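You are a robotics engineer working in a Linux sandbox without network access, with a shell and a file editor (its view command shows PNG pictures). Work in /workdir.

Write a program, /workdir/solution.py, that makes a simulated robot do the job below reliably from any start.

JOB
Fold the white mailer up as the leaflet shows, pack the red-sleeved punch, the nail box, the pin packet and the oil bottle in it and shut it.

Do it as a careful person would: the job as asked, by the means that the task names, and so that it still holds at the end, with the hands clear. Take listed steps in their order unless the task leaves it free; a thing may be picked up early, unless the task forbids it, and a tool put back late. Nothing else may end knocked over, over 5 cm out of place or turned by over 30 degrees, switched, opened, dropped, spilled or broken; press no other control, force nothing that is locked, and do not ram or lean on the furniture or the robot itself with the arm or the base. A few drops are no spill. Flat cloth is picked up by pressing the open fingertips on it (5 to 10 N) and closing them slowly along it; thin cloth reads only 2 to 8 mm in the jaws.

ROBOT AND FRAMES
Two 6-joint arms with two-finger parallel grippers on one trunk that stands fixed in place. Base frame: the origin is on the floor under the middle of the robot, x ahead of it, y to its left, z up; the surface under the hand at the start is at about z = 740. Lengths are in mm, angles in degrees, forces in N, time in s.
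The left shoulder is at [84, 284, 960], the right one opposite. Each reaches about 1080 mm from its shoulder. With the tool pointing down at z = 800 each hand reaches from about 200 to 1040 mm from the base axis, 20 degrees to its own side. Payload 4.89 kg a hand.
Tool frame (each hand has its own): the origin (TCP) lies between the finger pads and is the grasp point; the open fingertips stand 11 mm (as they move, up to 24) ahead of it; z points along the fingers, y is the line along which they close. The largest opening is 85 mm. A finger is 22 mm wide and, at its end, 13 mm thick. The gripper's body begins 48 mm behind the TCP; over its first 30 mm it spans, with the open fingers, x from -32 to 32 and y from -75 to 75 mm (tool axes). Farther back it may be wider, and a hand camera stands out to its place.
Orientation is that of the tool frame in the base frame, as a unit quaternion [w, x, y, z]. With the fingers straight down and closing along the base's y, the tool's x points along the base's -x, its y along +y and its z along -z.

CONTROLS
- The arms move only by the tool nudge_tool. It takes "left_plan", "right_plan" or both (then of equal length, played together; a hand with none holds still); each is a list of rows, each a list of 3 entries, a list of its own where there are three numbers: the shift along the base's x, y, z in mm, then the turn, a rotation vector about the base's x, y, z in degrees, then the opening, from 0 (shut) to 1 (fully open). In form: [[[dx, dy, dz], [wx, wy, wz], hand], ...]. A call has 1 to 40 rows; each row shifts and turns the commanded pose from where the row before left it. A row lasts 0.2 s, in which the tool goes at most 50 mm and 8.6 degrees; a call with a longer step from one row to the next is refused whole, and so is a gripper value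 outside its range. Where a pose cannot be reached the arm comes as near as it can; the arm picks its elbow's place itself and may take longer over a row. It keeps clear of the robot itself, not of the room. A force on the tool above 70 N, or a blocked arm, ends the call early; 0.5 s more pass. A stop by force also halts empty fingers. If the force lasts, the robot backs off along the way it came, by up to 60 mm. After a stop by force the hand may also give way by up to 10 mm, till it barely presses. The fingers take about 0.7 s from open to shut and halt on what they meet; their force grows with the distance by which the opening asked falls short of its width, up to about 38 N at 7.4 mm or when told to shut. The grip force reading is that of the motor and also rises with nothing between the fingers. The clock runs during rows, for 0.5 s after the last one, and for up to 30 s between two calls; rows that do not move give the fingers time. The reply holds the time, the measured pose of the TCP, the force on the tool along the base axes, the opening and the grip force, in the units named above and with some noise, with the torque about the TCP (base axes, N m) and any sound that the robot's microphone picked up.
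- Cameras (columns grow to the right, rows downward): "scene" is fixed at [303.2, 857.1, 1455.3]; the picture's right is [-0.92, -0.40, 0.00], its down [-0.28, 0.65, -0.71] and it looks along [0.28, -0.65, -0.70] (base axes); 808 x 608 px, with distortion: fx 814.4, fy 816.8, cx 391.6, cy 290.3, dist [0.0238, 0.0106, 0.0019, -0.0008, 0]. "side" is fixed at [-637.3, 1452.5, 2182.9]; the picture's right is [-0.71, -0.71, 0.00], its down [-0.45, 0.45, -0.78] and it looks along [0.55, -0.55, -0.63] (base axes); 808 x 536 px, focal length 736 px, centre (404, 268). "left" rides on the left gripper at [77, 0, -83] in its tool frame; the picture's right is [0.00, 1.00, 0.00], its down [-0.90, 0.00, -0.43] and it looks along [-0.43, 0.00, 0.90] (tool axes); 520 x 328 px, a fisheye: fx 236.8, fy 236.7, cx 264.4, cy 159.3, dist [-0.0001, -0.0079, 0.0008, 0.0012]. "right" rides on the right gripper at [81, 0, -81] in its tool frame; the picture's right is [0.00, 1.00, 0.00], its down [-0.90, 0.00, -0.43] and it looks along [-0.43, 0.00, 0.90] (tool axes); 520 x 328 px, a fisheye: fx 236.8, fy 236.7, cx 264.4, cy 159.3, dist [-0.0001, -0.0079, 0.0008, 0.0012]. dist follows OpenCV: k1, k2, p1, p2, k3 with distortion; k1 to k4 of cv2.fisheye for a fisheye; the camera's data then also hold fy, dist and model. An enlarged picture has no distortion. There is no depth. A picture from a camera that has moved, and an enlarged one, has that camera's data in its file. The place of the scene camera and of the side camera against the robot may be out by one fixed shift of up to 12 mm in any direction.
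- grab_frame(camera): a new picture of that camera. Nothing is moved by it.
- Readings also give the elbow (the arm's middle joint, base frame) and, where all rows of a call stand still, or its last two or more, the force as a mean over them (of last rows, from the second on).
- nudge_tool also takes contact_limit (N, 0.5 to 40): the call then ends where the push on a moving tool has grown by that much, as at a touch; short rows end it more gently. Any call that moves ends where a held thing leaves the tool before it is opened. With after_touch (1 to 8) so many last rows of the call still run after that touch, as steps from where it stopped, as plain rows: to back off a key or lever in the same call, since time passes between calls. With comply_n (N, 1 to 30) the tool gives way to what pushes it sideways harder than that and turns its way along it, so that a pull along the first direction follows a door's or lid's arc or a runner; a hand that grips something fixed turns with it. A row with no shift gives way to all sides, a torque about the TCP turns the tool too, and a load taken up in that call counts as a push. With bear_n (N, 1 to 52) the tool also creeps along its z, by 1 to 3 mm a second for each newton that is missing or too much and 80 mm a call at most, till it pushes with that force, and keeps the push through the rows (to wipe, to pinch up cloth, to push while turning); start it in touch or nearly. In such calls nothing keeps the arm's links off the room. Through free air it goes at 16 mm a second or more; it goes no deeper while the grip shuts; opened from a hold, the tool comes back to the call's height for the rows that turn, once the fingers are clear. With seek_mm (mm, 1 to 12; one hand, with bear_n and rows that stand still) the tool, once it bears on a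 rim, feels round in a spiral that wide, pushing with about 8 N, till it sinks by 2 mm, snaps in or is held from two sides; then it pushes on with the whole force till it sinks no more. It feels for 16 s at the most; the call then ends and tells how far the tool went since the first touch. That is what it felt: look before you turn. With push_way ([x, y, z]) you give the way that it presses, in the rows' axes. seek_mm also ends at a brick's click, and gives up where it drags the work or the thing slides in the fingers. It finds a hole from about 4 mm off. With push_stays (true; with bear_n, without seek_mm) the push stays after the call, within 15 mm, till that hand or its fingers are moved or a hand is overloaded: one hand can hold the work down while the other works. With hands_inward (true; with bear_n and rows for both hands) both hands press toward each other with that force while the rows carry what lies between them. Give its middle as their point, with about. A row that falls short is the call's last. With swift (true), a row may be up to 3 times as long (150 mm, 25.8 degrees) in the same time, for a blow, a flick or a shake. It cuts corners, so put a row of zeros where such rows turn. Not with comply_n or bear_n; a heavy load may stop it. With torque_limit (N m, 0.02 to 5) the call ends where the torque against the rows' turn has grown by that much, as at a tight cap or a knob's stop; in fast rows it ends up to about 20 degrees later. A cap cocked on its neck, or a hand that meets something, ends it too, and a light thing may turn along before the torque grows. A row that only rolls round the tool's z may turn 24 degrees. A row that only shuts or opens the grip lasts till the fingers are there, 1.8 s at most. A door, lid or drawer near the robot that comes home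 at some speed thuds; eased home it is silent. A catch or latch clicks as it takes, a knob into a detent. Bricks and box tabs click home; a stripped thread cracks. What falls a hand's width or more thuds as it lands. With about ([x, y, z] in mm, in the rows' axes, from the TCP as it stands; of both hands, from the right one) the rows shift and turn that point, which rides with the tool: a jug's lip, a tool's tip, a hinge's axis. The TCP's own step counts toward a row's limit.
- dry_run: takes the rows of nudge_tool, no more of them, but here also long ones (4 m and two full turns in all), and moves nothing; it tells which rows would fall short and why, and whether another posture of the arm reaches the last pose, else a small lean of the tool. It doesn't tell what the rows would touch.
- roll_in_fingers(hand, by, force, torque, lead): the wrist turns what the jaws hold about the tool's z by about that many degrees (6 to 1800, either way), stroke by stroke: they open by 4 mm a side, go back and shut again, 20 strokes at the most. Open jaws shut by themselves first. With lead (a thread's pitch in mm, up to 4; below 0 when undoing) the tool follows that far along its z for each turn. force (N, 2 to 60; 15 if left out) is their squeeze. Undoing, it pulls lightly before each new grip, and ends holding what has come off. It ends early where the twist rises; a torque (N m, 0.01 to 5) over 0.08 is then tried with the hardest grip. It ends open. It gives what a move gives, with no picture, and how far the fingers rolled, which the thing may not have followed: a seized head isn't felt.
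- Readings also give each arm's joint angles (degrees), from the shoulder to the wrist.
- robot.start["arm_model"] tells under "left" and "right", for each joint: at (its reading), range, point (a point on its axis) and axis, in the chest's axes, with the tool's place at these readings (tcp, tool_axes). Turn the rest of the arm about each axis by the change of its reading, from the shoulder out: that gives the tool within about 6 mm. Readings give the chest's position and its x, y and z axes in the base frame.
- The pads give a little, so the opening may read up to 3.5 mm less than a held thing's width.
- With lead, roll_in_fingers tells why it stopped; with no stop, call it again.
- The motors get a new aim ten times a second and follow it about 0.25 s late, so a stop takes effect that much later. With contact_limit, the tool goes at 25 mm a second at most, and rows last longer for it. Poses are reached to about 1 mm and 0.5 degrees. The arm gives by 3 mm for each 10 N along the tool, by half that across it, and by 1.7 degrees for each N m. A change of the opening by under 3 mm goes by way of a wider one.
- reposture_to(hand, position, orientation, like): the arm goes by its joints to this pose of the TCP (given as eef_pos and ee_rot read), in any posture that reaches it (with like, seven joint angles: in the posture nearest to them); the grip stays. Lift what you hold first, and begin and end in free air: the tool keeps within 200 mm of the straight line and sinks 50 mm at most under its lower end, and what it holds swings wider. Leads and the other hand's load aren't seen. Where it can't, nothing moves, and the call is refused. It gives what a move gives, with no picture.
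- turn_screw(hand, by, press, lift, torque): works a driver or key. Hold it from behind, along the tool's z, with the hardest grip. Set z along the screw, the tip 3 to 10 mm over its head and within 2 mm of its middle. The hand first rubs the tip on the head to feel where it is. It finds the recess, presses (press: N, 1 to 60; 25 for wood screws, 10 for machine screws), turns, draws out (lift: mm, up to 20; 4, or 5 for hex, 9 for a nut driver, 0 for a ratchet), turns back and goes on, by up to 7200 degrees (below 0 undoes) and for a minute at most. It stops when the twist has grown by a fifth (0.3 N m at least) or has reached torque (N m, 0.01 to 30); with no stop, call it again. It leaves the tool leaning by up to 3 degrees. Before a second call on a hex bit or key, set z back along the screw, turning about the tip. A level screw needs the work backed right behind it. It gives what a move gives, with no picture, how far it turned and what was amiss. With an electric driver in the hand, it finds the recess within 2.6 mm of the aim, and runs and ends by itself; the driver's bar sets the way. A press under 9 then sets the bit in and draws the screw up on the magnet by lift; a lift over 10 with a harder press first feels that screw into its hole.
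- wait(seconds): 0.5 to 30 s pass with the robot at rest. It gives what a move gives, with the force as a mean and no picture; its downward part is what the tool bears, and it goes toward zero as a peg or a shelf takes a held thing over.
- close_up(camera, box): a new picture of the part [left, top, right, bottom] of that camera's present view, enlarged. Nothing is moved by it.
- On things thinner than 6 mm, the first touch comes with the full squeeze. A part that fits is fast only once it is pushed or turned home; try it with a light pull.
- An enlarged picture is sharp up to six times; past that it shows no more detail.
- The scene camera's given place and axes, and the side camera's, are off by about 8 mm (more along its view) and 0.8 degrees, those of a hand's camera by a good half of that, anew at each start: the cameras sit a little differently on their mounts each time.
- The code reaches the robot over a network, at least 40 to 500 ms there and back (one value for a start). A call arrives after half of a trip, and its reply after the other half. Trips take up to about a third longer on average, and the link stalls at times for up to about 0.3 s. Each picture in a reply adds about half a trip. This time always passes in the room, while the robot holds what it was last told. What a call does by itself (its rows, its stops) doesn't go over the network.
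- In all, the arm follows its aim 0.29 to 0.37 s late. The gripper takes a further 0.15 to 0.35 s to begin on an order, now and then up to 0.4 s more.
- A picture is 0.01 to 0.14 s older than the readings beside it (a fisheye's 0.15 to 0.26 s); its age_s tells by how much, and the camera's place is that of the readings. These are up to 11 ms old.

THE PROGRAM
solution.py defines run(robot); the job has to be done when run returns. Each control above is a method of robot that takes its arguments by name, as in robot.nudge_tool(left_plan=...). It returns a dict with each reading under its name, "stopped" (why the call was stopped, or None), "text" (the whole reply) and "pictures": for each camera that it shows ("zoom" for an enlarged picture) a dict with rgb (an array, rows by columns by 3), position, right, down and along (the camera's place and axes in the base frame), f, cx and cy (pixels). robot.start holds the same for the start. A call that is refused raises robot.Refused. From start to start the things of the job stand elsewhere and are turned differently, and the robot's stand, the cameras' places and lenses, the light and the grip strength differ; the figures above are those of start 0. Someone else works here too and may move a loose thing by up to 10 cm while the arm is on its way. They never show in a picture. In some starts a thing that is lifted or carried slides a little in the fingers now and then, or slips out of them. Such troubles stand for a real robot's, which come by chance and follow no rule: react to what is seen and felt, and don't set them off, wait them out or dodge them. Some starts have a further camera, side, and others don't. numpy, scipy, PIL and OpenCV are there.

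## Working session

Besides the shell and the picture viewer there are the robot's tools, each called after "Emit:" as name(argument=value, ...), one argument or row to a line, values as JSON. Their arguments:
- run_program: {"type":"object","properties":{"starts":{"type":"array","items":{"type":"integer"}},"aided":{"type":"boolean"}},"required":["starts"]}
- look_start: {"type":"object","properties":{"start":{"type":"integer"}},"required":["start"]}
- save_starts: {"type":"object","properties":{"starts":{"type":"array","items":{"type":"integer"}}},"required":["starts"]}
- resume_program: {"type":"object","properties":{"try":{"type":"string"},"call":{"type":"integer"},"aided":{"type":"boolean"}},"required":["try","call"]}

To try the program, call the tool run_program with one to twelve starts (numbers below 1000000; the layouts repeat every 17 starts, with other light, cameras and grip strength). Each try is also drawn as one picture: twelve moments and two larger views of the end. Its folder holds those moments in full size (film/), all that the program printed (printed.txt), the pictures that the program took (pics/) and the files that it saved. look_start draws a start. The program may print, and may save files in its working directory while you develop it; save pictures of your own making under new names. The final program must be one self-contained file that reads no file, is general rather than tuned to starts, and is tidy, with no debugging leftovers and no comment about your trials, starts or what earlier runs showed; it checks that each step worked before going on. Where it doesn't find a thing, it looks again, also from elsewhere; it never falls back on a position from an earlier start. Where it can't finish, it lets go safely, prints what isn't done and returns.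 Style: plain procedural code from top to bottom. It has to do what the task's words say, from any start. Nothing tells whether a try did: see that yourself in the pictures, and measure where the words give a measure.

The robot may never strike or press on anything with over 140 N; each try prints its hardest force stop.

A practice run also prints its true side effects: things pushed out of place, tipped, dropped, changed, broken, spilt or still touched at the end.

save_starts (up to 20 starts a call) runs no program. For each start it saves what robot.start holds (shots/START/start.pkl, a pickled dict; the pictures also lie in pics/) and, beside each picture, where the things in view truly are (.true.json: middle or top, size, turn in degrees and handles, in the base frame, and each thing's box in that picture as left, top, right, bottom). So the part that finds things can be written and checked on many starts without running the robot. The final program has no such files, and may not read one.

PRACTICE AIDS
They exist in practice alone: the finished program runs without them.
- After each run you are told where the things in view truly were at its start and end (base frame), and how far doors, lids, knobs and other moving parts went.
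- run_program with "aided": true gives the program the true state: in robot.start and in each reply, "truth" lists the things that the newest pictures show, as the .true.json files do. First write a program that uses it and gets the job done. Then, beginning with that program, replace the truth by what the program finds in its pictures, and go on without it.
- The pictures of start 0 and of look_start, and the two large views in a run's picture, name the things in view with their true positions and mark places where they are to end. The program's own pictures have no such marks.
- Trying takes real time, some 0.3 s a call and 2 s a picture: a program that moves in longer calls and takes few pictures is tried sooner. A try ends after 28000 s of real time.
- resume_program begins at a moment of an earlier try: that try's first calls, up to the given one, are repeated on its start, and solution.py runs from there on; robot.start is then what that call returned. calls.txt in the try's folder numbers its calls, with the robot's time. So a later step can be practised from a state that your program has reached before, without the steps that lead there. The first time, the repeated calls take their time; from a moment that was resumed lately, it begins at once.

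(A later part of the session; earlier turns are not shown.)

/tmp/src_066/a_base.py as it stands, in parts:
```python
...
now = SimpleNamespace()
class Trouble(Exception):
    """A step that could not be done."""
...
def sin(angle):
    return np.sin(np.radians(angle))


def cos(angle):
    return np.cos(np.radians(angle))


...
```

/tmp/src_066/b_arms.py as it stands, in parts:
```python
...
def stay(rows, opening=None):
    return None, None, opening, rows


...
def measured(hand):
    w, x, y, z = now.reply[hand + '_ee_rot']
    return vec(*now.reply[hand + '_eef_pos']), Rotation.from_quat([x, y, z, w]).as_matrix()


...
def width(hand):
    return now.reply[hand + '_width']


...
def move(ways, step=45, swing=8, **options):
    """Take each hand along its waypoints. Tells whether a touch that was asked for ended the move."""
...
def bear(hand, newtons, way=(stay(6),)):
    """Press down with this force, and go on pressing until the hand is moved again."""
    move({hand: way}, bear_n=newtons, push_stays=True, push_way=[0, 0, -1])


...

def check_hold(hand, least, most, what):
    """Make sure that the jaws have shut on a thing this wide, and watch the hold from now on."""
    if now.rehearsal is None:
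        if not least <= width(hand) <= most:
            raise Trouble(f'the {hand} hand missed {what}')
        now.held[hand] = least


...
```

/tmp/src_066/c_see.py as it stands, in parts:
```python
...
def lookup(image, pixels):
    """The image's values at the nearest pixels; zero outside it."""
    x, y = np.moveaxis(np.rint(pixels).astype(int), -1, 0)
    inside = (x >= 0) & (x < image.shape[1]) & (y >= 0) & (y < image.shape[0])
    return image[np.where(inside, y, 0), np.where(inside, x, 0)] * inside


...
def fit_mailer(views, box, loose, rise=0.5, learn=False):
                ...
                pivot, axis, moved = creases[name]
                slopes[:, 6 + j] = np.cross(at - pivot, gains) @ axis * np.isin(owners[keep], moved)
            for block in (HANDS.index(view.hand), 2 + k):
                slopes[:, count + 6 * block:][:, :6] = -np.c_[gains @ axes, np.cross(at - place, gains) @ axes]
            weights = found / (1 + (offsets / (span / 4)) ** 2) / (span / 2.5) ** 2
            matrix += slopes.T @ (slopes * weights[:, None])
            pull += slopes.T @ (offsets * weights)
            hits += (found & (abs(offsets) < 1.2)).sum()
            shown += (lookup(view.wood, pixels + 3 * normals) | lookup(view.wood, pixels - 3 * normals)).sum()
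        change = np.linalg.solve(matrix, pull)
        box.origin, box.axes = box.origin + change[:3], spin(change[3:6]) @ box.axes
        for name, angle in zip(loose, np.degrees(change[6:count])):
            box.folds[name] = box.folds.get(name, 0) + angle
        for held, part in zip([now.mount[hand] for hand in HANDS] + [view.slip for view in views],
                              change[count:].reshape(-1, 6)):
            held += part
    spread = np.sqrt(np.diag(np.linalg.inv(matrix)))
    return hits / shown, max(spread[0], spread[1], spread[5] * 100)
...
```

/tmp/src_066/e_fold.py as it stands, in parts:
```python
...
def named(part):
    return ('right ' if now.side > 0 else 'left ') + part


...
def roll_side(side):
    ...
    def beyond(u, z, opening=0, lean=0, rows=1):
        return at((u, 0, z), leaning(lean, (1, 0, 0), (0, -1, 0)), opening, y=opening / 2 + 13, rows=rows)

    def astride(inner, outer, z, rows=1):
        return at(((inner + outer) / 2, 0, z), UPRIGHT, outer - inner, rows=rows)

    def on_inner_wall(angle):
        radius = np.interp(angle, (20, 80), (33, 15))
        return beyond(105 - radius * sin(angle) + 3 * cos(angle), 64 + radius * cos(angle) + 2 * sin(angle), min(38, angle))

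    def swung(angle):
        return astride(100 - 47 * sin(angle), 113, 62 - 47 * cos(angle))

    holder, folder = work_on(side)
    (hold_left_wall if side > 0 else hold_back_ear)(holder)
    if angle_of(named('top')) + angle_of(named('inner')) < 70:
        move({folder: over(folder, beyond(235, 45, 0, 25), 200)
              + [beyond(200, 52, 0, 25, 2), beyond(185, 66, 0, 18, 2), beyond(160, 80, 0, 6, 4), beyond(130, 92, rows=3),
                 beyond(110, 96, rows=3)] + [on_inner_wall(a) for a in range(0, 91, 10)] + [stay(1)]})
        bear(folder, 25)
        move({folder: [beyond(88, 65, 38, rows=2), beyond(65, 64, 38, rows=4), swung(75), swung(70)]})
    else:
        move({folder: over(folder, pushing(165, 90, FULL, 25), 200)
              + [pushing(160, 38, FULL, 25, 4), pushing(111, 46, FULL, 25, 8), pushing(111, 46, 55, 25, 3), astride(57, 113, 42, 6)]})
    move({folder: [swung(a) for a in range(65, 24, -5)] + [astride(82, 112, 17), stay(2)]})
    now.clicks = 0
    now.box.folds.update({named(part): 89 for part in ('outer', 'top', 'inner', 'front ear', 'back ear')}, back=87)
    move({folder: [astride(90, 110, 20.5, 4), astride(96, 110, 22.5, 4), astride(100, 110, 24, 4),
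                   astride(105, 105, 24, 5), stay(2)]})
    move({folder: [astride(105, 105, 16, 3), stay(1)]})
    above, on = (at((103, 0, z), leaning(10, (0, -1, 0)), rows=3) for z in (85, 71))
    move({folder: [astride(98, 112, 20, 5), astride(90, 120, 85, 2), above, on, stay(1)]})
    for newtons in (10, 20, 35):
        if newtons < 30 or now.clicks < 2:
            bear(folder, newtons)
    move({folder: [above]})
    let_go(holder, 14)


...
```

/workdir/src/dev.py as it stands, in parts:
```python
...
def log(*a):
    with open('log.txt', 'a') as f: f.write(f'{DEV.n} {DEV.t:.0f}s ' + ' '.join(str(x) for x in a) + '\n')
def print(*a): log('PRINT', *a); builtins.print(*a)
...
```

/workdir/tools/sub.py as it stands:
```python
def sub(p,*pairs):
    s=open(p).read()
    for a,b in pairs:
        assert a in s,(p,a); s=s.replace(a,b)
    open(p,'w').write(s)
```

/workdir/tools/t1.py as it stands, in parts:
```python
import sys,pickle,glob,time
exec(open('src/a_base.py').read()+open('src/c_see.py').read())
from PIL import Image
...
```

View /workdir/v/s.png

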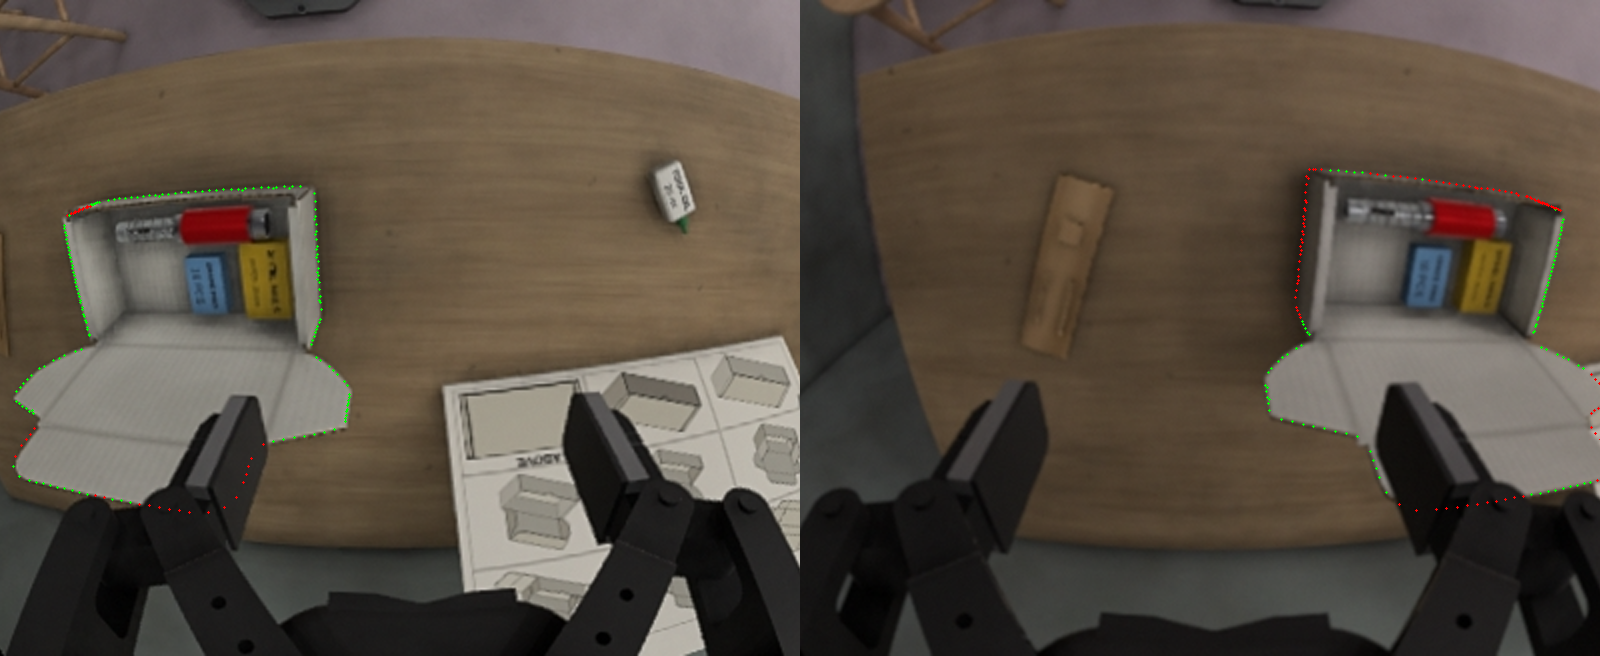

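```bash
cd /workdir && python3 - <<'E'
import sys; sys.path.insert(0,'tools')
from sub import sub
sub('src/c_see.py',("""            shown += (lookup(view.wood, pixels + 3 * normals) | lookup(view.wood, pixels - 3 * normals)).sum()
""","""            inner, outer = pixels - 3 * normals, pixels + 3 * normals
            shown += (lookup(view.wood, inner) | lookup(view.card, inner) & lookup(view.wood, outer) | found).sum()
"""))
E
python3 tools/ev.py 05 067 | sed -e 's/ err.*[0-9] \[/ [/' | awk '{printf "%s ", $0; if (NR%3==0) print ""}' | sed -e 's/_start[0-9]*//g' -e 's/ [0-9.]*s / | /g'
```

```text
050 36 err -0.0,0.4 0.3  [1.00 0.7]  | 050 52 err -0.0,-0.7 0.1  [1.00 0.6]  | 050 83 [1.00 0.7]  | 
050 101 [0.85 0.7]  | 050 117 [0.97 0.7]  | 050 133 [0.94 0.7]  | 
050 151 [0.94 0.7]  | 050 169 [0.95 0.7]  | 050 187 [0.95 0.7]  | 
051 36 err 0.1,-0.1 0.0  [1.00 0.6]  | 051 53 err 1.2,0.1 -0.1  [1.00 0.6]  | 051 68 err 0.8,-0.8 0.1  [0.99 0.6]  | 
051 99 [1.00 0.7]  | 051 117 [0.89 0.7]  | 051 133 [0.97 0.7]  | 
051 149 [0.97 0.7]  | 051 167 [0.94 0.7]  | 051 182 err -0.9,-1.2 0.0  [0.97 0.7]  | 
051 199 [0.96 0.7]  | 051 219 [0.90 0.7]  | 051 236 [0.93 0.7]  | 
051 254 [0.89 0.7]  | 052 200 [0.96 0.7]  | 052 226 [0.70 0.8]  | 
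052 254 [0.87 0.7]  | 052 281 [0.90 0.7]  | 053 200 [0.94 0.7]  | 
053 210 [0.96 0.7]  | 053 229 [0.97 0.7]  | 053 247 [0.95 0.7]  | 
053 259 err 0.2,-0.0 -0.1  [0.93 0.7]  | 053 271 err -1.4,-0.3 -0.2  [0.95 0.7]  | 053 285 err 0.3,-0.3 -0.2  [0.92 0.7]  | 
053 296 err -1.1,-0.2 -0.1  [0.96 0.7]  | 053 312 err -0.5,-0.4 -0.1  [0.96 0.7]  | 053 326 err -1.2,-0.4 -0.1  [0.96 0.7]  | 
053 340 err -1.2,-0.2 0.4  [0.96 0.7]  | 053 349 [0.96 0.7]  | 053 363 [0.94 0.7]  | 
055 110 err -2.8,0.3 0.1  [1.00 0.7]  | 055 121 err -1.4,-0.8 -0.1  [1.00 0.6]  | 055 139 [1.00 0.7]  | 
055 153 [0.87 0.7]  | 055 165 [0.94 0.7]  | 055 177 [0.91 0.7]  | 
055 192 [0.96 0.7]  | 055 207 [0.93 0.7]  | 055 218 err -0.3,-1.0 -0.2  [0.90 0.7]  | 
055 233 [0.91 0.7]  | 055 259 [0.87 0.7]  | 055 285 [0.94 0.7]  | 
055 313 [0.10 1.9] [0.19 1.9] [0.33 3.1] TROUBLE | 056 216 [0.96 0.7]  | 057 219 [0.95 0.7]  | 
057 227 [0.93 0.7]  | 057 234 [0.89 0.7]  | 057 241 [0.88 0.7]  | 
067 42 err 0.5,1.1 0.1  [0.99 0.6]  | 067 52 err -0.5,-0.7 -0.4  [1.00 0.6]  | 067 70 [1.00 0.7]  | 
067 84 [0.80 0.7]  | 067 96 [0.92 0.7]  | 067 108 [0.92 0.7]  | 
067 123 [0.93 0.7]  | 067 134 [0.96 0.7]  | 067 149 [0.93 0.7]  | 
067 168 [0.89 0.7]  | 067 186 [0.81 0.7]  | 067 200 err 1.2,-1.6 -0.3  [0.88 0.7]  | 
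067 214 err 0.3,0.3 -0.5  [0.81 0.7]  | 067 231 err 0.8,-1.3 -0.4  [0.88 0.7]  | 067 246 err 1.2,-1.1 -0.4  [0.87 0.7]  | 
067 265 err 0.7,-0.8 -0.4  [0.88 0.7]  | 067 279 err 0.9,-1.3 -0.4  [0.88 0.7]  | 067 288 [0.88 0.8]  | 
067 301 [0.87 0.8]  | 
```

```bash
cd /workdir && ./mk2 src/dev.py
```

```text
1653 solution.py
```

Emit:
run_program(
  starts=[3,5],
  aided=true,
)

```text
start 3: the program ran to its end; ended at 816 s after 259 calls; force stops 0; side effects: none; picture: runs/068_start3/film.png
truly, at the start (base frame, mm): white mailer middle [609.0, -106.0, 741.0], turned 57.0 degrees; red-sleeved punch middle [500.0, -408.0, 762.0], turned 121.0 degrees; white mailer inside top [606.0, -104.0, 743.0], turned 57.0 degrees; nail box middle [612.0, 369.0, 751.0], turned -141.0 degrees; pin packet middle [507.0, 263.0, 749.0], turned -53.0 degrees; oil bottle middle [622.0, 265.0, 749.0], turned -92.0 degrees; leaflet middle [855.0, 369.0, 873.0], turned -82.0 degrees; white mailer left outer wall middle [534.0, -223.0, 741.0], turned to -0.0 degrees (shut 90.0, open 0.0); white mailer left front ear middle [612.0, -264.0, 741.0], turned to -0.0 degrees (shut 90.0, open 0.0); white mailer left wall top middle [516.0, -251.0, 741.0], turned to 0.0 degrees (shut 90.0, open 0.0); white mailer left inner wall middle [498.0, -279.0, 741.0], turned to 0.0 degrees (shut 90.0, open 0.0); white mailer left back ear middle [464.0, -168.0, 741.0], turned to 0.0 degrees (shut 90.0, open 0.0); white mailer front wall middle [684.0, -154.0, 741.0], turned to 0.0 degrees (shut 90.0, open 0.0); white mailer back wall middle [534.0, -57.0, 741.0], turned to -0.0 degrees (shut 90.0, open 0.0); punch rest middle [499.0, -409.0, 745.0], turned 121.0 degrees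; white mailer left lid wing middle [395.0, -110.0, 741.0], turned to 0.0 degrees (shut 90.0, open 0.0)
truly, at the end (base frame, mm): white mailer middle [594.0, 29.0, 741.0], turned -93.0 degrees; white mailer inside top [598.0, 29.0, 743.0], turned -93.0 degrees; nail box middle [614.0, 93.0, 754.0], turned 177.0 degrees; pin packet middle [613.0, 43.0, 752.0], turned -2.0 degrees; oil bottle middle [609.0, -13.0, 752.0], turned 178.0 degrees; white mailer left wall top middle [598.0, 134.0, 803.0], turned to 90.2 degrees (shut 90.0, open 0.0); white mailer right wall top middle [589.0, -76.0, 802.0], turned to 90.5 degrees (shut 90.0, open 0.0); white mailer left front ear middle [563.0, 135.0, 773.0], turned to 89.5 degrees (shut 90.0, open 0.0); white mailer left lid wing middle [598.0, 126.0, 778.0], turned to 89.0 degrees (shut 90.0, open 0.0); white mailer right lid wing middle [590.0, -69.0, 778.0], turned to 89.0 degrees (shut 90.0, open 0.0); white mailer right front ear middle [554.0, -75.0, 773.0], turned to 89.5 degrees (shut 90.0, open 0.0); white mailer left outer wall middle [599.0, 137.0, 772.0], turned to 89.5 degrees (shut 90.0, open 0.0); white mailer right outer wall middle [589.0, -80.0, 772.0], turned to 89.5 degrees (shut 90.0, open 0.0); white mailer left inner wall middle [598.0, 130.0, 772.0], turned to 89.2 degrees (shut 90.0, open 0.0); white mailer right inner wall middle [589.0, -73.0, 772.0], turned to 88.8 degrees (shut 90.0, open 0.0); white mailer right back ear middle [621.0, -78.0, 770.0], turned to 89.5 degrees (shut 90.0, open 0.0)
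truly, parts that move: white mailer left outer wall turns from 90 (shut) to 0 (open) degrees: -0 at the start, -0 to -0 on the way, 0 at the end; white mailer left front ear turns from 90 (shut) to 0 (open) degrees: -0 at the start, -0 to -0 on the way, 0 at the end; white mailer left wall top turns from 90 (shut) to 0 (open) degrees: 0 at the start, 0 to 0 on the way, -0 at the end; white mailer left inner wall turns from 90 (shut) to 0 (open) degrees: 0 at the start, 0 to 0 on the way, -0 at the end; white mailer left back ear turns from 90 (shut) to 0 (open) degrees: 0 at the start, 0 to 0 on the way, 0 at the end; white mailer front wall turns from 90 (shut) to 0 (open) degrees: 0 at the start, 0 to 0 on the way, 0 at the end; white mailer back wall turns from 90 (shut) to 0 (open) degrees: -0 at the start, -0 to -0 on the way, 0 at the end; white mailer left lid wing turns from 90 (shut) to 0 (open) degrees: 0 at the start, 0 to 0 on the way, 0 at the end
The mailer is folded, packed and shut.

start 5: the program ran to its end; ended at 835 s after 279 calls; force stops 0; side effects: none; picture: runs/068_start5/film.png
truly, at the start (base frame, mm): white mailer middle [765.0, -58.0, 741.0], turned 18.0 degrees; red-sleeved punch middle [647.0, -373.0, 762.0], turned -21.0 degrees; white mailer inside top [764.0, -54.0, 743.0], turned 18.0 degrees; nail box middle [509.0, 237.0, 751.0], turned 95.0 degrees; pin packet middle [745.0, 347.0, 749.0], turned -129.0 degrees; oil bottle middle [661.0, 384.0, 749.0], turned 90.0 degrees; white mailer left inner wall middle [569.0, -123.0, 741.0], turned to 0.0 degrees (shut 90.0, open 0.0); white mailer left wall top middle [601.0, -113.0, 741.0], turned to 0.0 degrees (shut 90.0, open 0.0); white mailer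 tuck flap middle [682.0, 190.0, 741.0], turned to -0.0 degrees (shut 90.0, open 0.0); leaflet middle [929.0, 444.0, 873.0], turned -86.0 degrees; white mailer left outer wall middle [633.0, -102.0, 741.0], turned to -0.0 degrees (shut 90.0, open 0.0); white mailer left front ear middle [668.0, -183.0, 741.0], turned to -0.0 degrees (shut 90.0, open 0.0); white mailer left back ear middle [613.0, -16.0, 741.0], turned to 0.0 degrees (shut 90.0, open 0.0); punch rest middle [648.0, -372.0, 745.0], turned -21.0 degrees; white mailer lid middle [709.0, 110.0, 741.0], turned to -0.0 degrees (shut 90.0, open 0.0); white mailer right lid wing middle [822.0, 149.0, 741.0], turned to 0.0 degrees (shut 90.0, open 0.0)
truly, at the end (base frame, mm): white mailer middle [593.0, 26.0, 741.0], turned -91.0 degrees; red-sleeved punch middle [553.0, 29.0, 758.0], turned 89.0 degrees; white mailer inside top [597.0, 25.0, 743.0], turned -91.0 degrees; nail box middle [608.0, 91.0, 754.0], turned 179.0 degrees; pin packet middle [612.0, 41.0, 752.0], turned 175.0 degrees; oil bottle middle [605.0, -15.0, 752.0], turned -1.0 degrees; white mailer left wall top middle [594.0, 131.0, 803.0], turned to 86.9 degrees (shut 90.0, open 0.0); white mailer right wall top middle [591.0, -80.0, 803.0], turned to 87.7 degrees (shut 90.0, open 0.0); white mailer left front ear middle [559.0, 131.0, 773.0], turned to 89.5 degrees (shut 90.0, open 0.0); white mailer left lid wing middle [595.0, 123.0, 778.0], turned to 89.0 degrees (shut 90.0, open 0.0); white mailer right front ear middle [555.0, -79.0, 773.0], turned to 89.5 degrees (shut 90.0, open 0.0); white mailer left outer wall middle [594.0, 134.0, 772.0], turned to 89.5 degrees (shut 90.0, open 0.0); white mailer right lid wing middle [591.0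, -72.0, 778.0], turned to 89.0 degrees (shut 90.0, open 0.0); white mailer left inner wall middle [594.0, 127.0, 773.0], turned to 92.4 degrees (shut 90.0, open 0.0); white mailer right outer wall middle [591.0, -83.0, 772.0], turned to 89.5 degrees (shut 90.0, open 0.0); white mailer right inner wall middle [591.0, -76.0, 773.0], turned to 91.6 degrees (shut 90.0, open 0.0)
truly, parts that move: white mailer left inner wall turns from 90 (shut) to 0 (open) degrees: 0 at the start, 0 to 0 on the way, 0 at the end; white mailer left wall top turns from 90 (shut) to 0 (open) degrees: 0 at the start, 0 to 0 on the way, 0 at the end; white mailer tuck flap turns from 90 (shut) to 0 (open) degrees: -0 at the start, -0 to -0 on the way, -0 at the end; white mailer left outer wall turns from 90 (shut) to 0 (open) degrees: -0 at the start, -0 to -0 on the way, -0 at the end; white mailer left front ear turns from 90 (shut) to 0 (open) degrees: -0 at the start, -0 to -0 on the way, -0 at the end; white mailer left back ear turns from 90 (shut) to 0 (open) degrees: 0 at the start, 0 to 0 on the way, 0 at the end; white mailer lid turns from 90 (shut) to 0 (open) degrees: -0 at the start, -0 to -0 on the way, -0 at the end; white mailer right lid wing turns from 90 (shut) to 0 (open) degrees: 0 at the start, 0 to 0 on the way, 0 at the end
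The mailer is folded, packed and shut.
```

```bash
cd /workdir; ./lg 068_start3 170; ./lg 068_start5 170
```

```text
068_start3 15:34
0 0s find at 606,-107 57.2 err -2.3,2.5,-0.9 0.2  [1.00 2.5]
9 19s calibrate at 609,-106 57.3 err 0.2,0.2,0.0 0.3  [1.00 0.4]
15 28s things punch 519,-433 m2.5 h32 err -4.1,-3.1 0 | nail box 612,368 m2.4 h22 err 0.7,0.2 -180 | pin packet 507,262 m2.7 h18 err 1.2,-0.6 179 | oil bottle 622,275 m3.
15 28s place 570,-20
15 28s place 590,30
15 28s place 590,30
15 28s shift oil bottle 655,270 60
17 36s   spot oil bottle 621,274 m2.7 h18 err 0.7,-1.6 0
24 56s shift pin packet 460,225 60
26 62s   spot pin packet 507,263 m2.0 h18 err 0.2,0.1 -180
36 86s look at 609,-106 57.3 err -0.3,-0.3,-0.1 0.3  [1.00 0.7]
47 123s look at 568,-21 -90.2 err -0.3,0.0,-0.1 -0.2  [1.00 0.6]
65 184s look at 567,-18 -90.0 err -0.1,0.5,-0.3 0.0 fr=34/31 ba=30/28 [1.00 0.7]
79 250s look at 571,-17 -89.2 err -1.1,-0.1,-0.3 -0.2 fr=81/84 ba=83/83 [0.83 0.7]
91 305s look at 572,-18 -89.1 err -0.5,-0.9,-0.5 -0.1 rfe=68/68 rbe=74/68 [0.89 0.7]
103 358s look at 575,-17 -89.0 err -0.8,0.4,-0.2 -0.0 lfe=73/73 lbe=76/67 [0.96 0.7]
118 403s look at 573,-21 -89.2 err -0.5,-0.8,-0.2 -0.2 ba=77/76 lo=41/42 lt=6/1 [0.94 0.7]
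129 433s look at 588,29 -89.9 err -0.3,-0.7,-0.6 0.1  [0.88 0.7]
144 478s look at 587,30 -89.7 err 0.3,0.4,-0.6 0.3 ba=74/72 rbe=81/68 ro=48/48 rt=-12/-2 ri=0/-14 [0.90 0.7]
156 522s    * roll_side:957<attempt:307<work_through:1436  heard: click, click
163 534s look at 590,31 -91.6 err -0.5,0.3,-0.3 0.4 ba=87/85 lo=90/90 lt=89/91 li=89/88 rt=-14/-2 ri=-1/-14 [0.95 0.7]
172 569s    * roll_side:953<attempt:307<work_through:1436  heard: click, click
181 587s look at 591,32 -91.6 err -1.0,-0.4,-0.5 0.4 ro=91/90 rt=89/91 ri=89/88 [0.95 0.7]
183 594s   spot punch 518,-436 m1.3 h32 err -6.0,-1.1 0
195 629s look at 590,32 -91.8 err -1.0,0.5,-0.5 0.2  [0.91 0.7]
195 629s in tray punch True 4,-32,18 y-91.0 t45
197 634s   spot nail box 613,370 m1.8 h22 err -1.4,-0.3 -180
209 661s look at 588,31 -91.8 err 0.0,-0.9,-0.6 0.2  [0.92 0.7]
209 661s in tray nail box True -34,20,14 y178.0 t0
211 666s   spot pin packet 461,227 m2.6 h18 err 2.8,-0.9 1
223 696s look at 588,31 -91.8 err -0.2,-1.1,-0.4 0.2  [0.95 0.7]
223 696s in tray pin packet True -6,23,12 y-1.0 t0
225 703s   spot oil bottle 654,269 m2.9 h18 err -0.9,0.8 1
237 732s look at 588,28 -92.3 err 0.2,-0.9,-0.4 -0.3  [0.93 0.7]
237 732s in tray oil bottle True 41,22,12 y178.0 t0
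246 762s look at 590,27 -91.7 err -0.3,-1.1,-0.5 0.3 li=37/37 lw=94/87 rw=91/87 [0.95 0.8]
259 815s look at 593,29 -92.4 err 0.5,-1.1,-0.1 0.6 li=82/91 tu=91/88 [0.95 0.8]
259 815s PRINT The mailer is folded, packed and shut.
The mailer is folded, packed and shut.
068_start5 15:34
0 0s find at 760,-62 18.0 err -5.4,-2.0,6.5 -0.0  [1.00 2.6]
9 16s calibrate at 764,-57 18.2 err -0.7,0.9,0.4 0.2  [1.00 0.5]
15 23s things punch 618,-359 m2.7 h32 err -4.5,2.5 1 | nail box 510,239 m2.0 h22 err 1.6,-1.0 0 | pin packet 747,347 m4.2 h18 err -1.1,1.5 178 | oil bottle 661,375 m4.3 h
15 23s place 570,-20
15 23s place 550,60
15 23s place 590,30
15 23s shift nail box 520,390 0
17 31s   spot nail box 508,236 m1.7 h22 err -1.3,1.3 0
27 51s look at 763,-59 18.2 err -1.8,0.0,0.2 0.2  [1.00 0.7]
38 107s look at 569,-18 -90.3 err -0.4,-0.9,0.0 -0.3  [1.00 0.6]
56 168s look at 569,-15 -90.6 err 0.6,-0.8,0.0 -0.6 fr=35/32 ba=30/28 [1.00 0.7]
70 233s look at 572,-15 -90.1 err 0.5,-1.3,-0.2 -0.1 fr=82/84 ba=84/84 lbe=-3/-9 [0.94 0.7]
82 283s look at 573,-15 -90.4 err -0.5,-1.8,-0.0 -0.4 rfe=70/70 rbe=75/69 [0.98 0.7]
94 338s look at 575,-14 -90.1 err 0.3,-1.1,-0.2 -0.1 lfe=72/68 lbe=83/68 [0.96 0.7]
109 380s look at 575,-15 -90.5 err -0.0,-1.4,-0.2 -0.5 ba=78/76 lo=42/42 lt=3/1 [0.95 0.7]
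120 407s look at 549,60 -90.5 err 0.4,-0.4,-0.0 -0.5  [0.95 0.7]
135 449s look at 548,61 -91.1 err 1.2,-0.7,-0.1 -0.1 ba=74/72 rbe=81/69 ro=47/47 rt=-11/-2 ri=-1/-14 [0.87 0.7]
155 502s look at 550,61 -91.8 err 0.3,0.1,0.1 0.2 ba=83/85 lbe=89/81 lo=52/51 lt=52/56 li=85/38 rt=-12/-2 ri=-2/-14 [0.89 0.7]
166 539s    * bear:262<roll_side:960<attempt:307  heard: click, click
172 547s look at 550,60 -92.4 err 1.3,-2.1,-0.5 -0.4 ba=87/86 lo=90/90 lt=88/89 li=89/91 rbe=81/90 rt=-12/-2 ri=-2/-14 [0.93 0.7]
184 590s    * bear:262<roll_side:960<attempt:307  heard: click, click
190 599s look at 550,59 -92.7 err 0.9,-1.5,-0.6 0.3 ro=91/90 rt=90/88 ri=89/91 [0.93 0.7]
201 632s look at 588,30 -90.2 err 0.4,-0.6,-0.4 -0.2  [0.92 0.7]
203 636s   spot punch 621,-363 m1.4 h32 err -0.7,-0.4 0
215 668s look at 587,30 -90.3 err -0.2,-0.2,-0.4 -0.3  [0.91 0.7]
215 668s in tray punch True -1,-35,19 y89.0 t26
217 672s   spot nail box 520,389 m2.0 h22 err -2.1,1.4 -179
229 696s look at 586,29 -90.3 err 0.7,-0.9,-0.6 -0.3  [0.89 0.7]
229 696s in tray nail box True -34,19,14 y180.0 t0
231 700s   spot pin packet 747,348 m2.7 h18 err -2.0,1.4 -180
243 727s look at 587,29 -90.3 err 1.1,-0.4,-0.5 -0.3  [0.94 0.7]
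243 727s in tray pin packet True -7,23,12 y180.0 t0
245 732s   spot oil bottle 660,375 m3.3 h18 err 1.4,0.8 -1
257 758s look at 585,24 -90.5 err 0.6,-1.6,-0.7 -0.5  [0.92 0.7]
257 758s in tray oil bottle True 39,20,12 y-1.0 t0
266 784s look at 589,24 -90.5 err -0.5,-0.0,-0.5 -0.5 li=33/33 lw=92/86 rw=91/86 [0.93 0.8]
279 834s look at 592,24 -91.1 err 2.3,-1.2,-0.0 -0.1 li=82/91 tu=91/88 [0.95 0.8]
279 834s PRINT The mailer is folded, packed and shut.
The mailer is folded, packed and shut.
```

```bash
cd /workdir; ./tr 068_start5 136 170 210; echo; ./tr 068_start3 145 160 210
```

```text
136 hold_back_ear:913<roll_side:940<attempt:307 |R 110,14,91 w32.1 F0,0,0 M-1,1,1 y-91 t0 fr84 ba72 rfe87 rbe80 ro47 ri-14
137 feel_along:256<hold_back_ear:914<roll_side:940 |R 112,30,34 w32.1 F0,-1,1 M-1,1,1 y-91 t0 fr84 ba72 rfe87 rbe80 ro45 ri-14
138 hold_back_ear:915<roll_side:940<attempt:307 |R 104,30,33 w2.7 F1,0,2 M0,2,1 y-91 t0 fr84 ba72 rfe87 rbe90 ro45 ri-14
139 hold_back_ear:917<roll_side:940<attempt:307 |R 104,22,24 w2.7 F1,-1,2 M-1,2,2 y-92 t0 fr84 ba85 rfe87 rbe89 ro45 ri-14
140 bear:262<hold_back_ear:918<roll_side:940 |R 103,22,24 w2.7 F2,-3,8 M-1,2,2 y-92 t0 fr84 ba85 rfe87 rbe89 ro45 ri-14
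141 roll_side:942<attempt:307 |L -124,1,68 w38.8 F-1,1,5 |r 105,24,25 w2.7 F0,0,8 M0,0,1 y-91 t0 lfe90 lbe90 lo90 lt36 li10 rfe87 rbe90 ro45
142 bear:262<roll_side:945<attempt:307 |L -123,0,49 w40.0 F-2,-2,8 |r 105,24,25 w2.7 F0,0,7 M0,0,1 y-91 t0 lfe90 lbe90 lo90 lt51 li12 rfe87 rbe90 ro45 ri-14
143 roll_side:946<attempt:307 |L -87,0,45 w60.0 F-1,0,3 |r 106,24,25 w2.7 F2,-2,9 M3,-2,1 y-89 t0 lfe93 lbe90 lo90 lt88 li12 rfe87 rbe92 ro45 ri-14
144 roll_side:950<attempt:307 |L -93,1,25 w44.5 F14,0,22 |r 105,24,24 w3.3 F-5,-2,8 M0,-2,1 y-90 t0 lfe89 lbe89 lo89 lt96 li65 rfe87 rbe91 ro45 ri-14
145 roll_side:953<attempt:307 |L -100,1,26 w43.7 F20,6,3 |r 100,21,25 w3.7 F-16,-5,8 M-6,-3,1 y-90 t0 lfe89 lbe89 lo89 lt95 li66 rfe87 rbe88 ro45 ri-14
146 roll_side:955<attempt:307 |L -100,2,26 w43.7 F18,-2,25 |r 100,21,25 w3.7 F-16,-5,7 M-6,-3,1 y-90 t0 lfe89 lbe89 lo89 lt95 li67 rfe87 rbe88 ro45 ri-14
147 roll_side:957<attempt:307 |L -104,-1,68 w0.0 F0,0,2 |r 104,24,24 w3.0 F-3,-2,8 M-1,1,1 y-91 t0 lfe86 lbe83 lo50 lt70 li46 rfe87 rbe90 ro45 ri-14
148 bear:262<roll_side:960<attempt:307 |L -104,0,68 w0.0 F1,-5,10 |r 104,24,24 w3.0 F-2,0,7 M-1,1,1 y-91 t0 lfe86 lbe83 lo50 lt70 li47 rfe87 rbe90 ro45 ri-14
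149 bear:262<roll_side:960<attempt:307 |L -103,0,66 w0.0 F3,-4,18 |r 104,24,24 w3.0 F-2,-1,7 M-1,1,1 y-91 t0 lfe88 lbe84 lo51 lt66 li51 rfe87 rbe90 ro45 ri-14
150 bear:262<roll_side:960<attempt:307 |L -104,-2,64 w0.0 F3,-6,34 |r 104,24,23 w3.0 F-4,0,7 M-1,1,1 y-91 t0 lfe89 lbe85 lo52 lt61 li57 rfe87 rbe89 ro45 ri-14
151 roll_side:961<attempt:307 |L -103,0,82 w0.0 F0,0,0 |r 104,24,24 w2.8 F-1,-1,9 M-1,1,2 y-91 t0 lfe86 lo52 lt62 li41 rfe87 rbe90 ro45 ri-14
152 let_go:282<roll_side:962<attempt:307 |l -103,0,82 w0.0 F0,0,-0 |R 106,23,131 w14.3 F-1,0,-0 M0,2,1 y-92 t0 lfe86 lbe81 lo52 lt62 li41 rbe80 ri-14
156 hold_back_ear:913<roll_side:940<attempt:307 |R 113,16,90 w32.0 F0,0,1 M0,0,1 y-92 t0 fr84 ba83 rfe87 rbe80 ro45 ri-14
157 feel_along:256<hold_back_ear:914<roll_side:940 |R 111,30,34 w32.0 F0,0,0 M0,0,1 y-92 t0 fr84 ba83 rfe87 rbe80 ro45 ri-14
158 hold_back_ear:915<roll_side:940<attempt:307 |R 106,30,32 w2.9 F0,-1,-0 M1,1,2 y-92 t0 fr84 ba83 rfe87 rbe90 ro45 ri-14
159 hold_back_ear:917<roll_side:940<attempt:307 |R 106,29,31 w2.9 F0,0,-0 M1,1,2 y-92 t0 fr84 ba85 rfe87 rbe90 ro45 ri-14
160 bear:262<hold_back_ear:918<roll_side:940 |R 106,30,31 w2.9 F1,-2,7 M1,1,2 y-92 t0 fr84 ba86 rfe87 rbe90 ro45 ri-14
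161 roll_side:948<attempt:307 |L -86,0,42 w56.4 F0,-1,1 |r 106,30,30 w3.3 F3,1,7 M2,1,2 y-92 t0 lfe88 lbe89 lo84 lt70 li52 rfe87 rbe91 ro45
162 roll_side:950<attempt:307 |L -96,-1,16 w30.4 F1,1,2 |r 106,29,29 w2.7 F2,1,8 M1,1,1 y-92 t0 lfe89 lbe89 lo89 lt90 li68 rfe87 rbe90 ro45
163 roll_side:953<attempt:307 |L -105,-1,22 w9.1 F0,-1,-3 |r 105,30,31 w2.7 F0,-1,8 M0,1,3 y-92 t1 lfe90 lbe90 lo90 lt71 li109 rfe87 rbe90 ro45
164 roll_side:955<attempt:307 |L -106,-2,18 w9.1 F-1,-5,11 |r 105,30,31 w2.7 F-1,-1,9 M0,1,1 y-92 t0 lfe90 lbe90 lo90 lt71 li109 rfe87 rbe90 ro45
165 roll_side:957<attempt:307 |L -103,-1,70 w0.0 F0,0,0 |r 105,30,31 w2.7 F-1,0,8 M0,1,2 y-92 t0 lfe90 lbe90 lo90 lt78 li101 rfe87 rbe90 ro45
166 bear:262<roll_side:960<attempt:307 |L -103,-1,65 w0.0 F0,-3,10 |r 105,30,31 w2.7 F0,-1,9 M0,2,1 y-92 t0 lfe90 lbe90 lo90 lt81 li98 rfe87 rbe90 ro45
167 bear:262<roll_side:960<attempt:307 |L -102,-1,65 w0.0 F1,-3,18 |r 105,30,31 w2.7 F-1,1,8 M0,2,1 y-92 t0 lfe90 lbe90 lo90 lt89 li91 rfe87 rbe90 ro45
168 roll_side:961<attempt:307 |L -104,0,82 w0.0 F0,-1,-0 |r 105,30,31 w2.7 F0,-1,8 M0,2,2 y-92 t0 lfe90 lo90 lt89 li91 rfe87 rbe90 ro45
169 let_go:282<roll_side:962<attempt:307 |l -103,0,82 w0.0 F0,0,-0 |R 106,28,136 w14.2 F0,0,1 M0,2,1 y-92 t0 lfe90 lbe90 lo90 lt89 li91

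145 hold_back_ear:913<roll_side:940<attempt:307 |R 111,15,87 w31.9 F1,0,-0 M0,0,1 y-90 t0 fr84 ba72 rfe87 rbe82 ro48 ri-14
146 feel_along:256<hold_back_ear:914<roll_side:940 |R 111,29,35 w31.9 F1,0,-0 M0,0,1 y-90 t0 fr84 ba72 rfe87 rbe82 ro47 ri-14
147 hold_back_ear:915<roll_side:940<attempt:307 |R 105,31,32 w2.9 F0,1,-1 M0,1,2 y-90 t0 fr84 ba73 rfe87 rbe89 ro47 ri-14
148 hold_back_ear:917<roll_side:940<attempt:307 |R 106,23,26 w2.9 F0,0,0 M0,1,2 y-91 t1 fr84 ba84 rfe87 rbe89 ro47 ri-14
149 bear:262<hold_back_ear:918<roll_side:940 |R 105,23,24 w2.9 F2,-3,9 M0,2,2 y-91 t0 fr84 ba85 rfe87 rbe89 ro47 ri-14
150 roll_side:942<attempt:307 |L -122,1,69 w38.5 F0,0,6 |r 105,23,23 w2.9 F1,-1,7 M1,-1,1 y-89 t0 lfe89 lbe89 lo89 lt68 li9 rfe87 rbe91 ro47
151 bear:262<roll_side:945<attempt:307 |L -119,1,61 w40.3 F7,0,22 |r 105,23,23 w2.9 F-1,0,9 M1,-1,1 y-89 t0 lfe89 lbe89 lo87 lt94 li8 rfe87 rbe91 ro47
152 roll_side:946<attempt:307 |L -88,-3,41 w58.3 F-1,-1,3 |r 105,23,23 w2.9 F-1,0,8 M2,-2,1 y-89 t0 lfe90 lbe90 lo90 lt97 li20 rfe87 rbe91 ro47 ri-14
153 roll_side:950<attempt:307 |L -98,-2,16 w30.4 F4,0,6 |r 105,23,23 w2.9 F0,-1,7 M1,-1,1 y-89 t0 lfe90 lbe90 lo90 lt98 li62 rfe87 rbe91 ro47 ri-14
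154 roll_side:953<attempt:307 |L -107,-2,19 w9.1 F4,1,-0 |r 102,24,23 w3.2 F-4,-2,7 M-1,0,3 y-89 t1 lfe90 lbe90 lo90 lt70 li110 rfe87 rbe90 ro47 ri-14
155 roll_side:955<attempt:307 |L -106,-2,17 w9.1 F1,-1,12 |r 102,24,23 w3.2 F-4,-1,9 M-1,0,1 y-89 t0 lfe90 lbe90 lo90 lt71 li109 rfe87 rbe90 ro47 ri-14
156 roll_side:957<attempt:307 |L -105,-2,67 w0.0 F-1,0,1 |r 103,24,23 w3.1 F0,-1,8 M-2,4,1 y-91 t0 lfe90 lbe90 lo90 lt81 li98 rfe87 rbe88 ro47 ri-14
157 bear:262<roll_side:960<attempt:307 |L -105,-2,66 w0.0 F0,-1,12 |r 103,24,23 w3.1 F0,0,7 M-2,4,1 y-91 t0 lfe90 lbe90 lo90 lt81 li98 rfe87 rbe88 ro47 ri-14
158 bear:262<roll_side:960<attempt:307 |L -104,-2,64 w0.0 F0,-5,20 |r 103,24,23 w3.1 F-1,1,8 M-2,4,1 y-91 t0 lfe90 lbe90 lo90 lt92 li88 rfe87 rbe88 ro47 ri-14
159 roll_side:961<attempt:307 |L -104,-2,82 w0.0 F1,0,0 |r 103,24,23 w3.1 F1,-1,8 M-2,4,2 y-91 t0 lfe90 lo90 lt91 li88 rfe87 rbe88 ro47 ri-14
160 let_go:282<roll_side:962<attempt:307 |l -104,-1,82 w0.0 F-1,0,0 |R 105,23,127 w14.0 F0,0,0 M0,3,1 y-92 t0 lfe90 lbe90 lo90 lt91 li88 rbe82
```

```bash
cd /workdir && grep -h -A1 "^[0-9]* roll_side:94[12]<" runs/067*/trace.txt runs/068*/trace.txt | cut -c1-200 | sed -e 's/<attempt:307//'; for r in 056 057; do grep -m2 -A1 "^[0-9]* roll_side" runs/$r*/trace.txt | head -2| cut -c1-200; done
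```

```text
158 roll_side:941<work_through:1435 |L -122,0,67 w38.8 F1,3,5 |r 105,23,25 w2.6 F2,-2,8 M-2,5,1 y-92 t0 lfe89 lbe89 lo87 lt66 li20 rfe86 rbe89 ro46 ri-13
159 bear:262<roll_side:944 |L -119,-1,60 w40.9 F7,-4,21 |r 105,23,25 w2.6 F1,-2,7 M-2,5,1 y-92 t0 lfe89 lbe89 lo86 lt89 li22 rfe86 rbe88 ro46 ri-13
--
176 roll_side:941<work_through:1435 |l -105,1,18 w9.4 F-1,-3,18 |R 122,1,67 w38.7 F-0,1,4 M1,1,1 y-92 t0 lfe90 lbe90 lo90 lt89 li92 rfe89 rbe89 ro86 rt70 ri19
177 bear:262<roll_side:944 |l -105,1,18 w9.4 F-0,-4,20 |R 117,-0,59 w40.4 F-8,-2,21 M1,1,1 y-92 t0 lfe90 lbe90 lo90 lt89 li92 rfe89 rbe89 ro86 rt88 ri27
--
150 roll_side:942<work_through:1436 |L -122,1,69 w38.5 F0,-0,6 |r 105,23,23 w2.9 F1,-1,7 M1,-1,1 y-89 t0 lfe89 lbe89 lo89 lt68 li9 rfe87 rbe91 ro47
151 bear:262<roll_side:945 |L -119,1,61 w40.3 F7,-0,22 |r 105,23,23 w2.9 F-1,-0,9 M1,-1,1 y-89 t0 lfe89 lbe89 lo87 lt94 li8 rfe87 rbe91 ro47
--
168 roll_side:942<work_through:1436 |l -107,2,18 w9.1 F0,-2,20 |R 121,0,69 w38.7 F-0,2,5 M-1,1,1 y-92 t0 lfe90 lbe90 lo90 lt92 li89 rfe89 rbe89 ro88 rt60 ri19
169 bear:262<roll_side:945 |l -107,2,18 w9.1 F0,-2,17 |R 118,-0,60 w41.3 F-8,-3,22 M-1,1,1 y-92 t0 lfe90 lbe90 lo90 lt92 li89 rfe89 rbe89 ro86 rt93 ri15
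--
141 roll_side:942<work_through:1436 |L -124,1,68 w38.8 F-1,1,5 |r 105,24,25 w2.7 F-0,-0,8 M-0,-0,1 y-91 t0 lfe90 lbe90 lo90 lt36 li10 rfe87 rbe90 ro45
142 bear:262<roll_side:945 |L -123,-0,49 w40.0 F-2,-2,8 |r 105,24,25 w2.7 F-0,-0,7 M-0,-0,1 y-91 t0 lfe90 lbe90 lo90 lt51 li12 rfe87 rbe90 ro45 ri-14
--
177 roll_side:942<work_through:1436 |l -105,3,17 w8.9 F1,-2,21 |R 120,1,67 w38.7 F-1,0,4 M1,2,1 y-92 t0 lfe90 lbe90 lo90 lt89 li92 rfe89 rbe89 ro87 rt67 ri20
178 bear:262<roll_side:945 |l -105,3,17 w8.9 F1,-3,18 |R 117,-1,60 w40.4 F-7,-3,21 M1,3,1 y-92 t0 lfe90 lbe90 lo90 lt89 li92 rfe89 rbe89 ro86 rt89 ri22
206 roll_side:939<real_run:1646<run:1638 |L -121,1,67 w38.6 F1,2,7 |r 105,25,25 w2.8 F0,-1,8 M1,3,1 y-90 t0 lfe91 lbe89 lo88 lt68 li11 rfe87 rbe90 ro37
207 bear:262<roll_side:942<real_run:1646 |L -118,1,63 w41.9 F7,-4,22 |r 105,25,25 w2.8 F-0,2,7 M1,3,1 y-90 t0 lfe88 lbe89 lo85 lt84 li16 rfe87 rbe90 ro37
206 roll_side:939<real_run:1645<run:1638 |L -120,1,69 w38.0 F-0,2,7 |r 106,28,28 w3.5 F3,-3,9 M2,4,1 y-90 t0 lfe91 lbe90 lo89 lt62 li17 rfe87 rbe90 ro37
207 bear:262<roll_side:942<real_run:1645 |L -119,0,62 w40.4 F7,-2,19 |r 106,28,28 w3.5 F2,-3,7 M1,4,1 y-90 t0 lfe88 lbe88 lo85 lt80 li19 rfe87 rbe90 ro37
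```

```bash
cd /workdir && python3 - <<'E'
import sys; sys.path.insert(0,'tools')
from sub import sub
sub('src/e_fold.py',
("""        radius = np.interp(angle, (20, 80), (33, 15))
        return beyond(105 - radius * sin(angle) + 3 * cos(angle), 64 + radius * cos(angle) + 2 * sin(angle), min(38, angle))
""","""        radius = np.interp(angle, (20, 80), (33, 24))
        return beyond(105 - radius * sin(angle) + 3 * cos(angle), 64 + radius * cos(angle) + 2 * sin(angle), 38)
"""),
("""beyond(160, 80, 0, 6, 4), beyond(130, 92, rows=3),
                 beyond(110, 96, rows=3)] + [on_inner_wall(a) for a in range(0, 91, 10)] + [stay(1)]})
        bear(folder, 25)
""","""beyond(160, 80, 0, 6, 4), beyond(130, 92, 38, rows=6),
                 beyond(110, 96, 38, rows=3)] + [on_inner_wall(a) for a in range(0, 91, 10)]
              + [beyond(90, 67, 38, rows=2), stay(1)]})
        bear(folder, 25)
        if now.aim[folder][0][2] < beyond(90, 53, 38)[0][2]:
            raise Trouble('the finger slipped off the inner wall')
"""),
("""                   astride(105, 105, 24, 5), stay(2)]})
""","""                   astride(105, 105, 24, 5), stay(2)]})
    check_width(folder, 7, 13, 'the double wall')
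"""),
("""    now.box.folds.update({named(part): 89 for part in ('outer', 'top', 'inner', 'front ear', 'back ear')}, back=87)
    move({folder: [astride(90""","""    now.box.folds.update({named(part): 89 for part in ('outer', 'top', 'inner', 'front ear', 'back ear')}, back=87)
    move({folder: [astride(90"""))
sub('src/b_arms.py',
('''def check_hold(hand, least, most, what):
    """Make sure that the jaws have shut on a thing this wide, and watch the hold from now on."""
    if now.rehearsal is None:
        if not least <= width(hand) <= most:
            raise Trouble(f'the {hand} hand missed {what}')
        now.held[hand] = least
''','''def check_width(hand, least, most, what):
    if now.rehearsal is None and not least <= width(hand) <= most:
        raise Trouble(f'the {hand} hand missed {what}')


def check_hold(hand, least, most, what):
    """Make sure that the jaws have shut on a thing this wide, and watch the hold from now on."""
    check_width(hand, least, most, what)
    if now.rehearsal is None:
        now.held[hand] = least
'''))
E
grep -n "def resync" -A8 src/b_arms.py | head -3; python3 - <<'E'
import numpy as np
fr=lambda o: np.sqrt(57.2 ** 2 - (o / 2 - 5.7) ** 2) - 32.8
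print(fr(38),fr(41))
E
```

```text
104:def resync(hand, share=1.0):
105-    """Bring the kept aim in line with the measured pose, less what the arm gives under its load."""
106-    (place, axes), push, (aim_place, aim_axes, opening) = measured(hand), force(hand), now.aim[hand]
22.832274805188405 22.452149279462425
```

```bash
cd /workdir && python3 - <<'E'
import sys; sys.path.insert(0,'tools')
from sub import sub
sub('src/e_fold.py',("if now.aim[folder][0][2] < beyond(90, 53, 38)[0][2]:","if measured(folder)[0][2] < beyond(90, 54, 38)[0][2]:"))
E
cat > sm <<'E'
#!/bin/bash
# short summary of runs: only unusual lines
cd /workdir; for d in runs/$1*; do echo "== $d"; grep -E "PRINT|\*|NONE|False|Traceback|Error" $d/log.txt | grep -v "heard: click" | cut -c1-${2:-170}; grep -c "heard: click" $d/log.txt | tr '\n' ' '; echo "clicks; looks $(grep -c ' look at' $d/log.txt); $(grep ' look at' $d/log.txt | tail -1 | cut -c1-150)"; done
E
chmod +x sm; ./mk2 src/dev.py
```

```text
1661 solution.py
```

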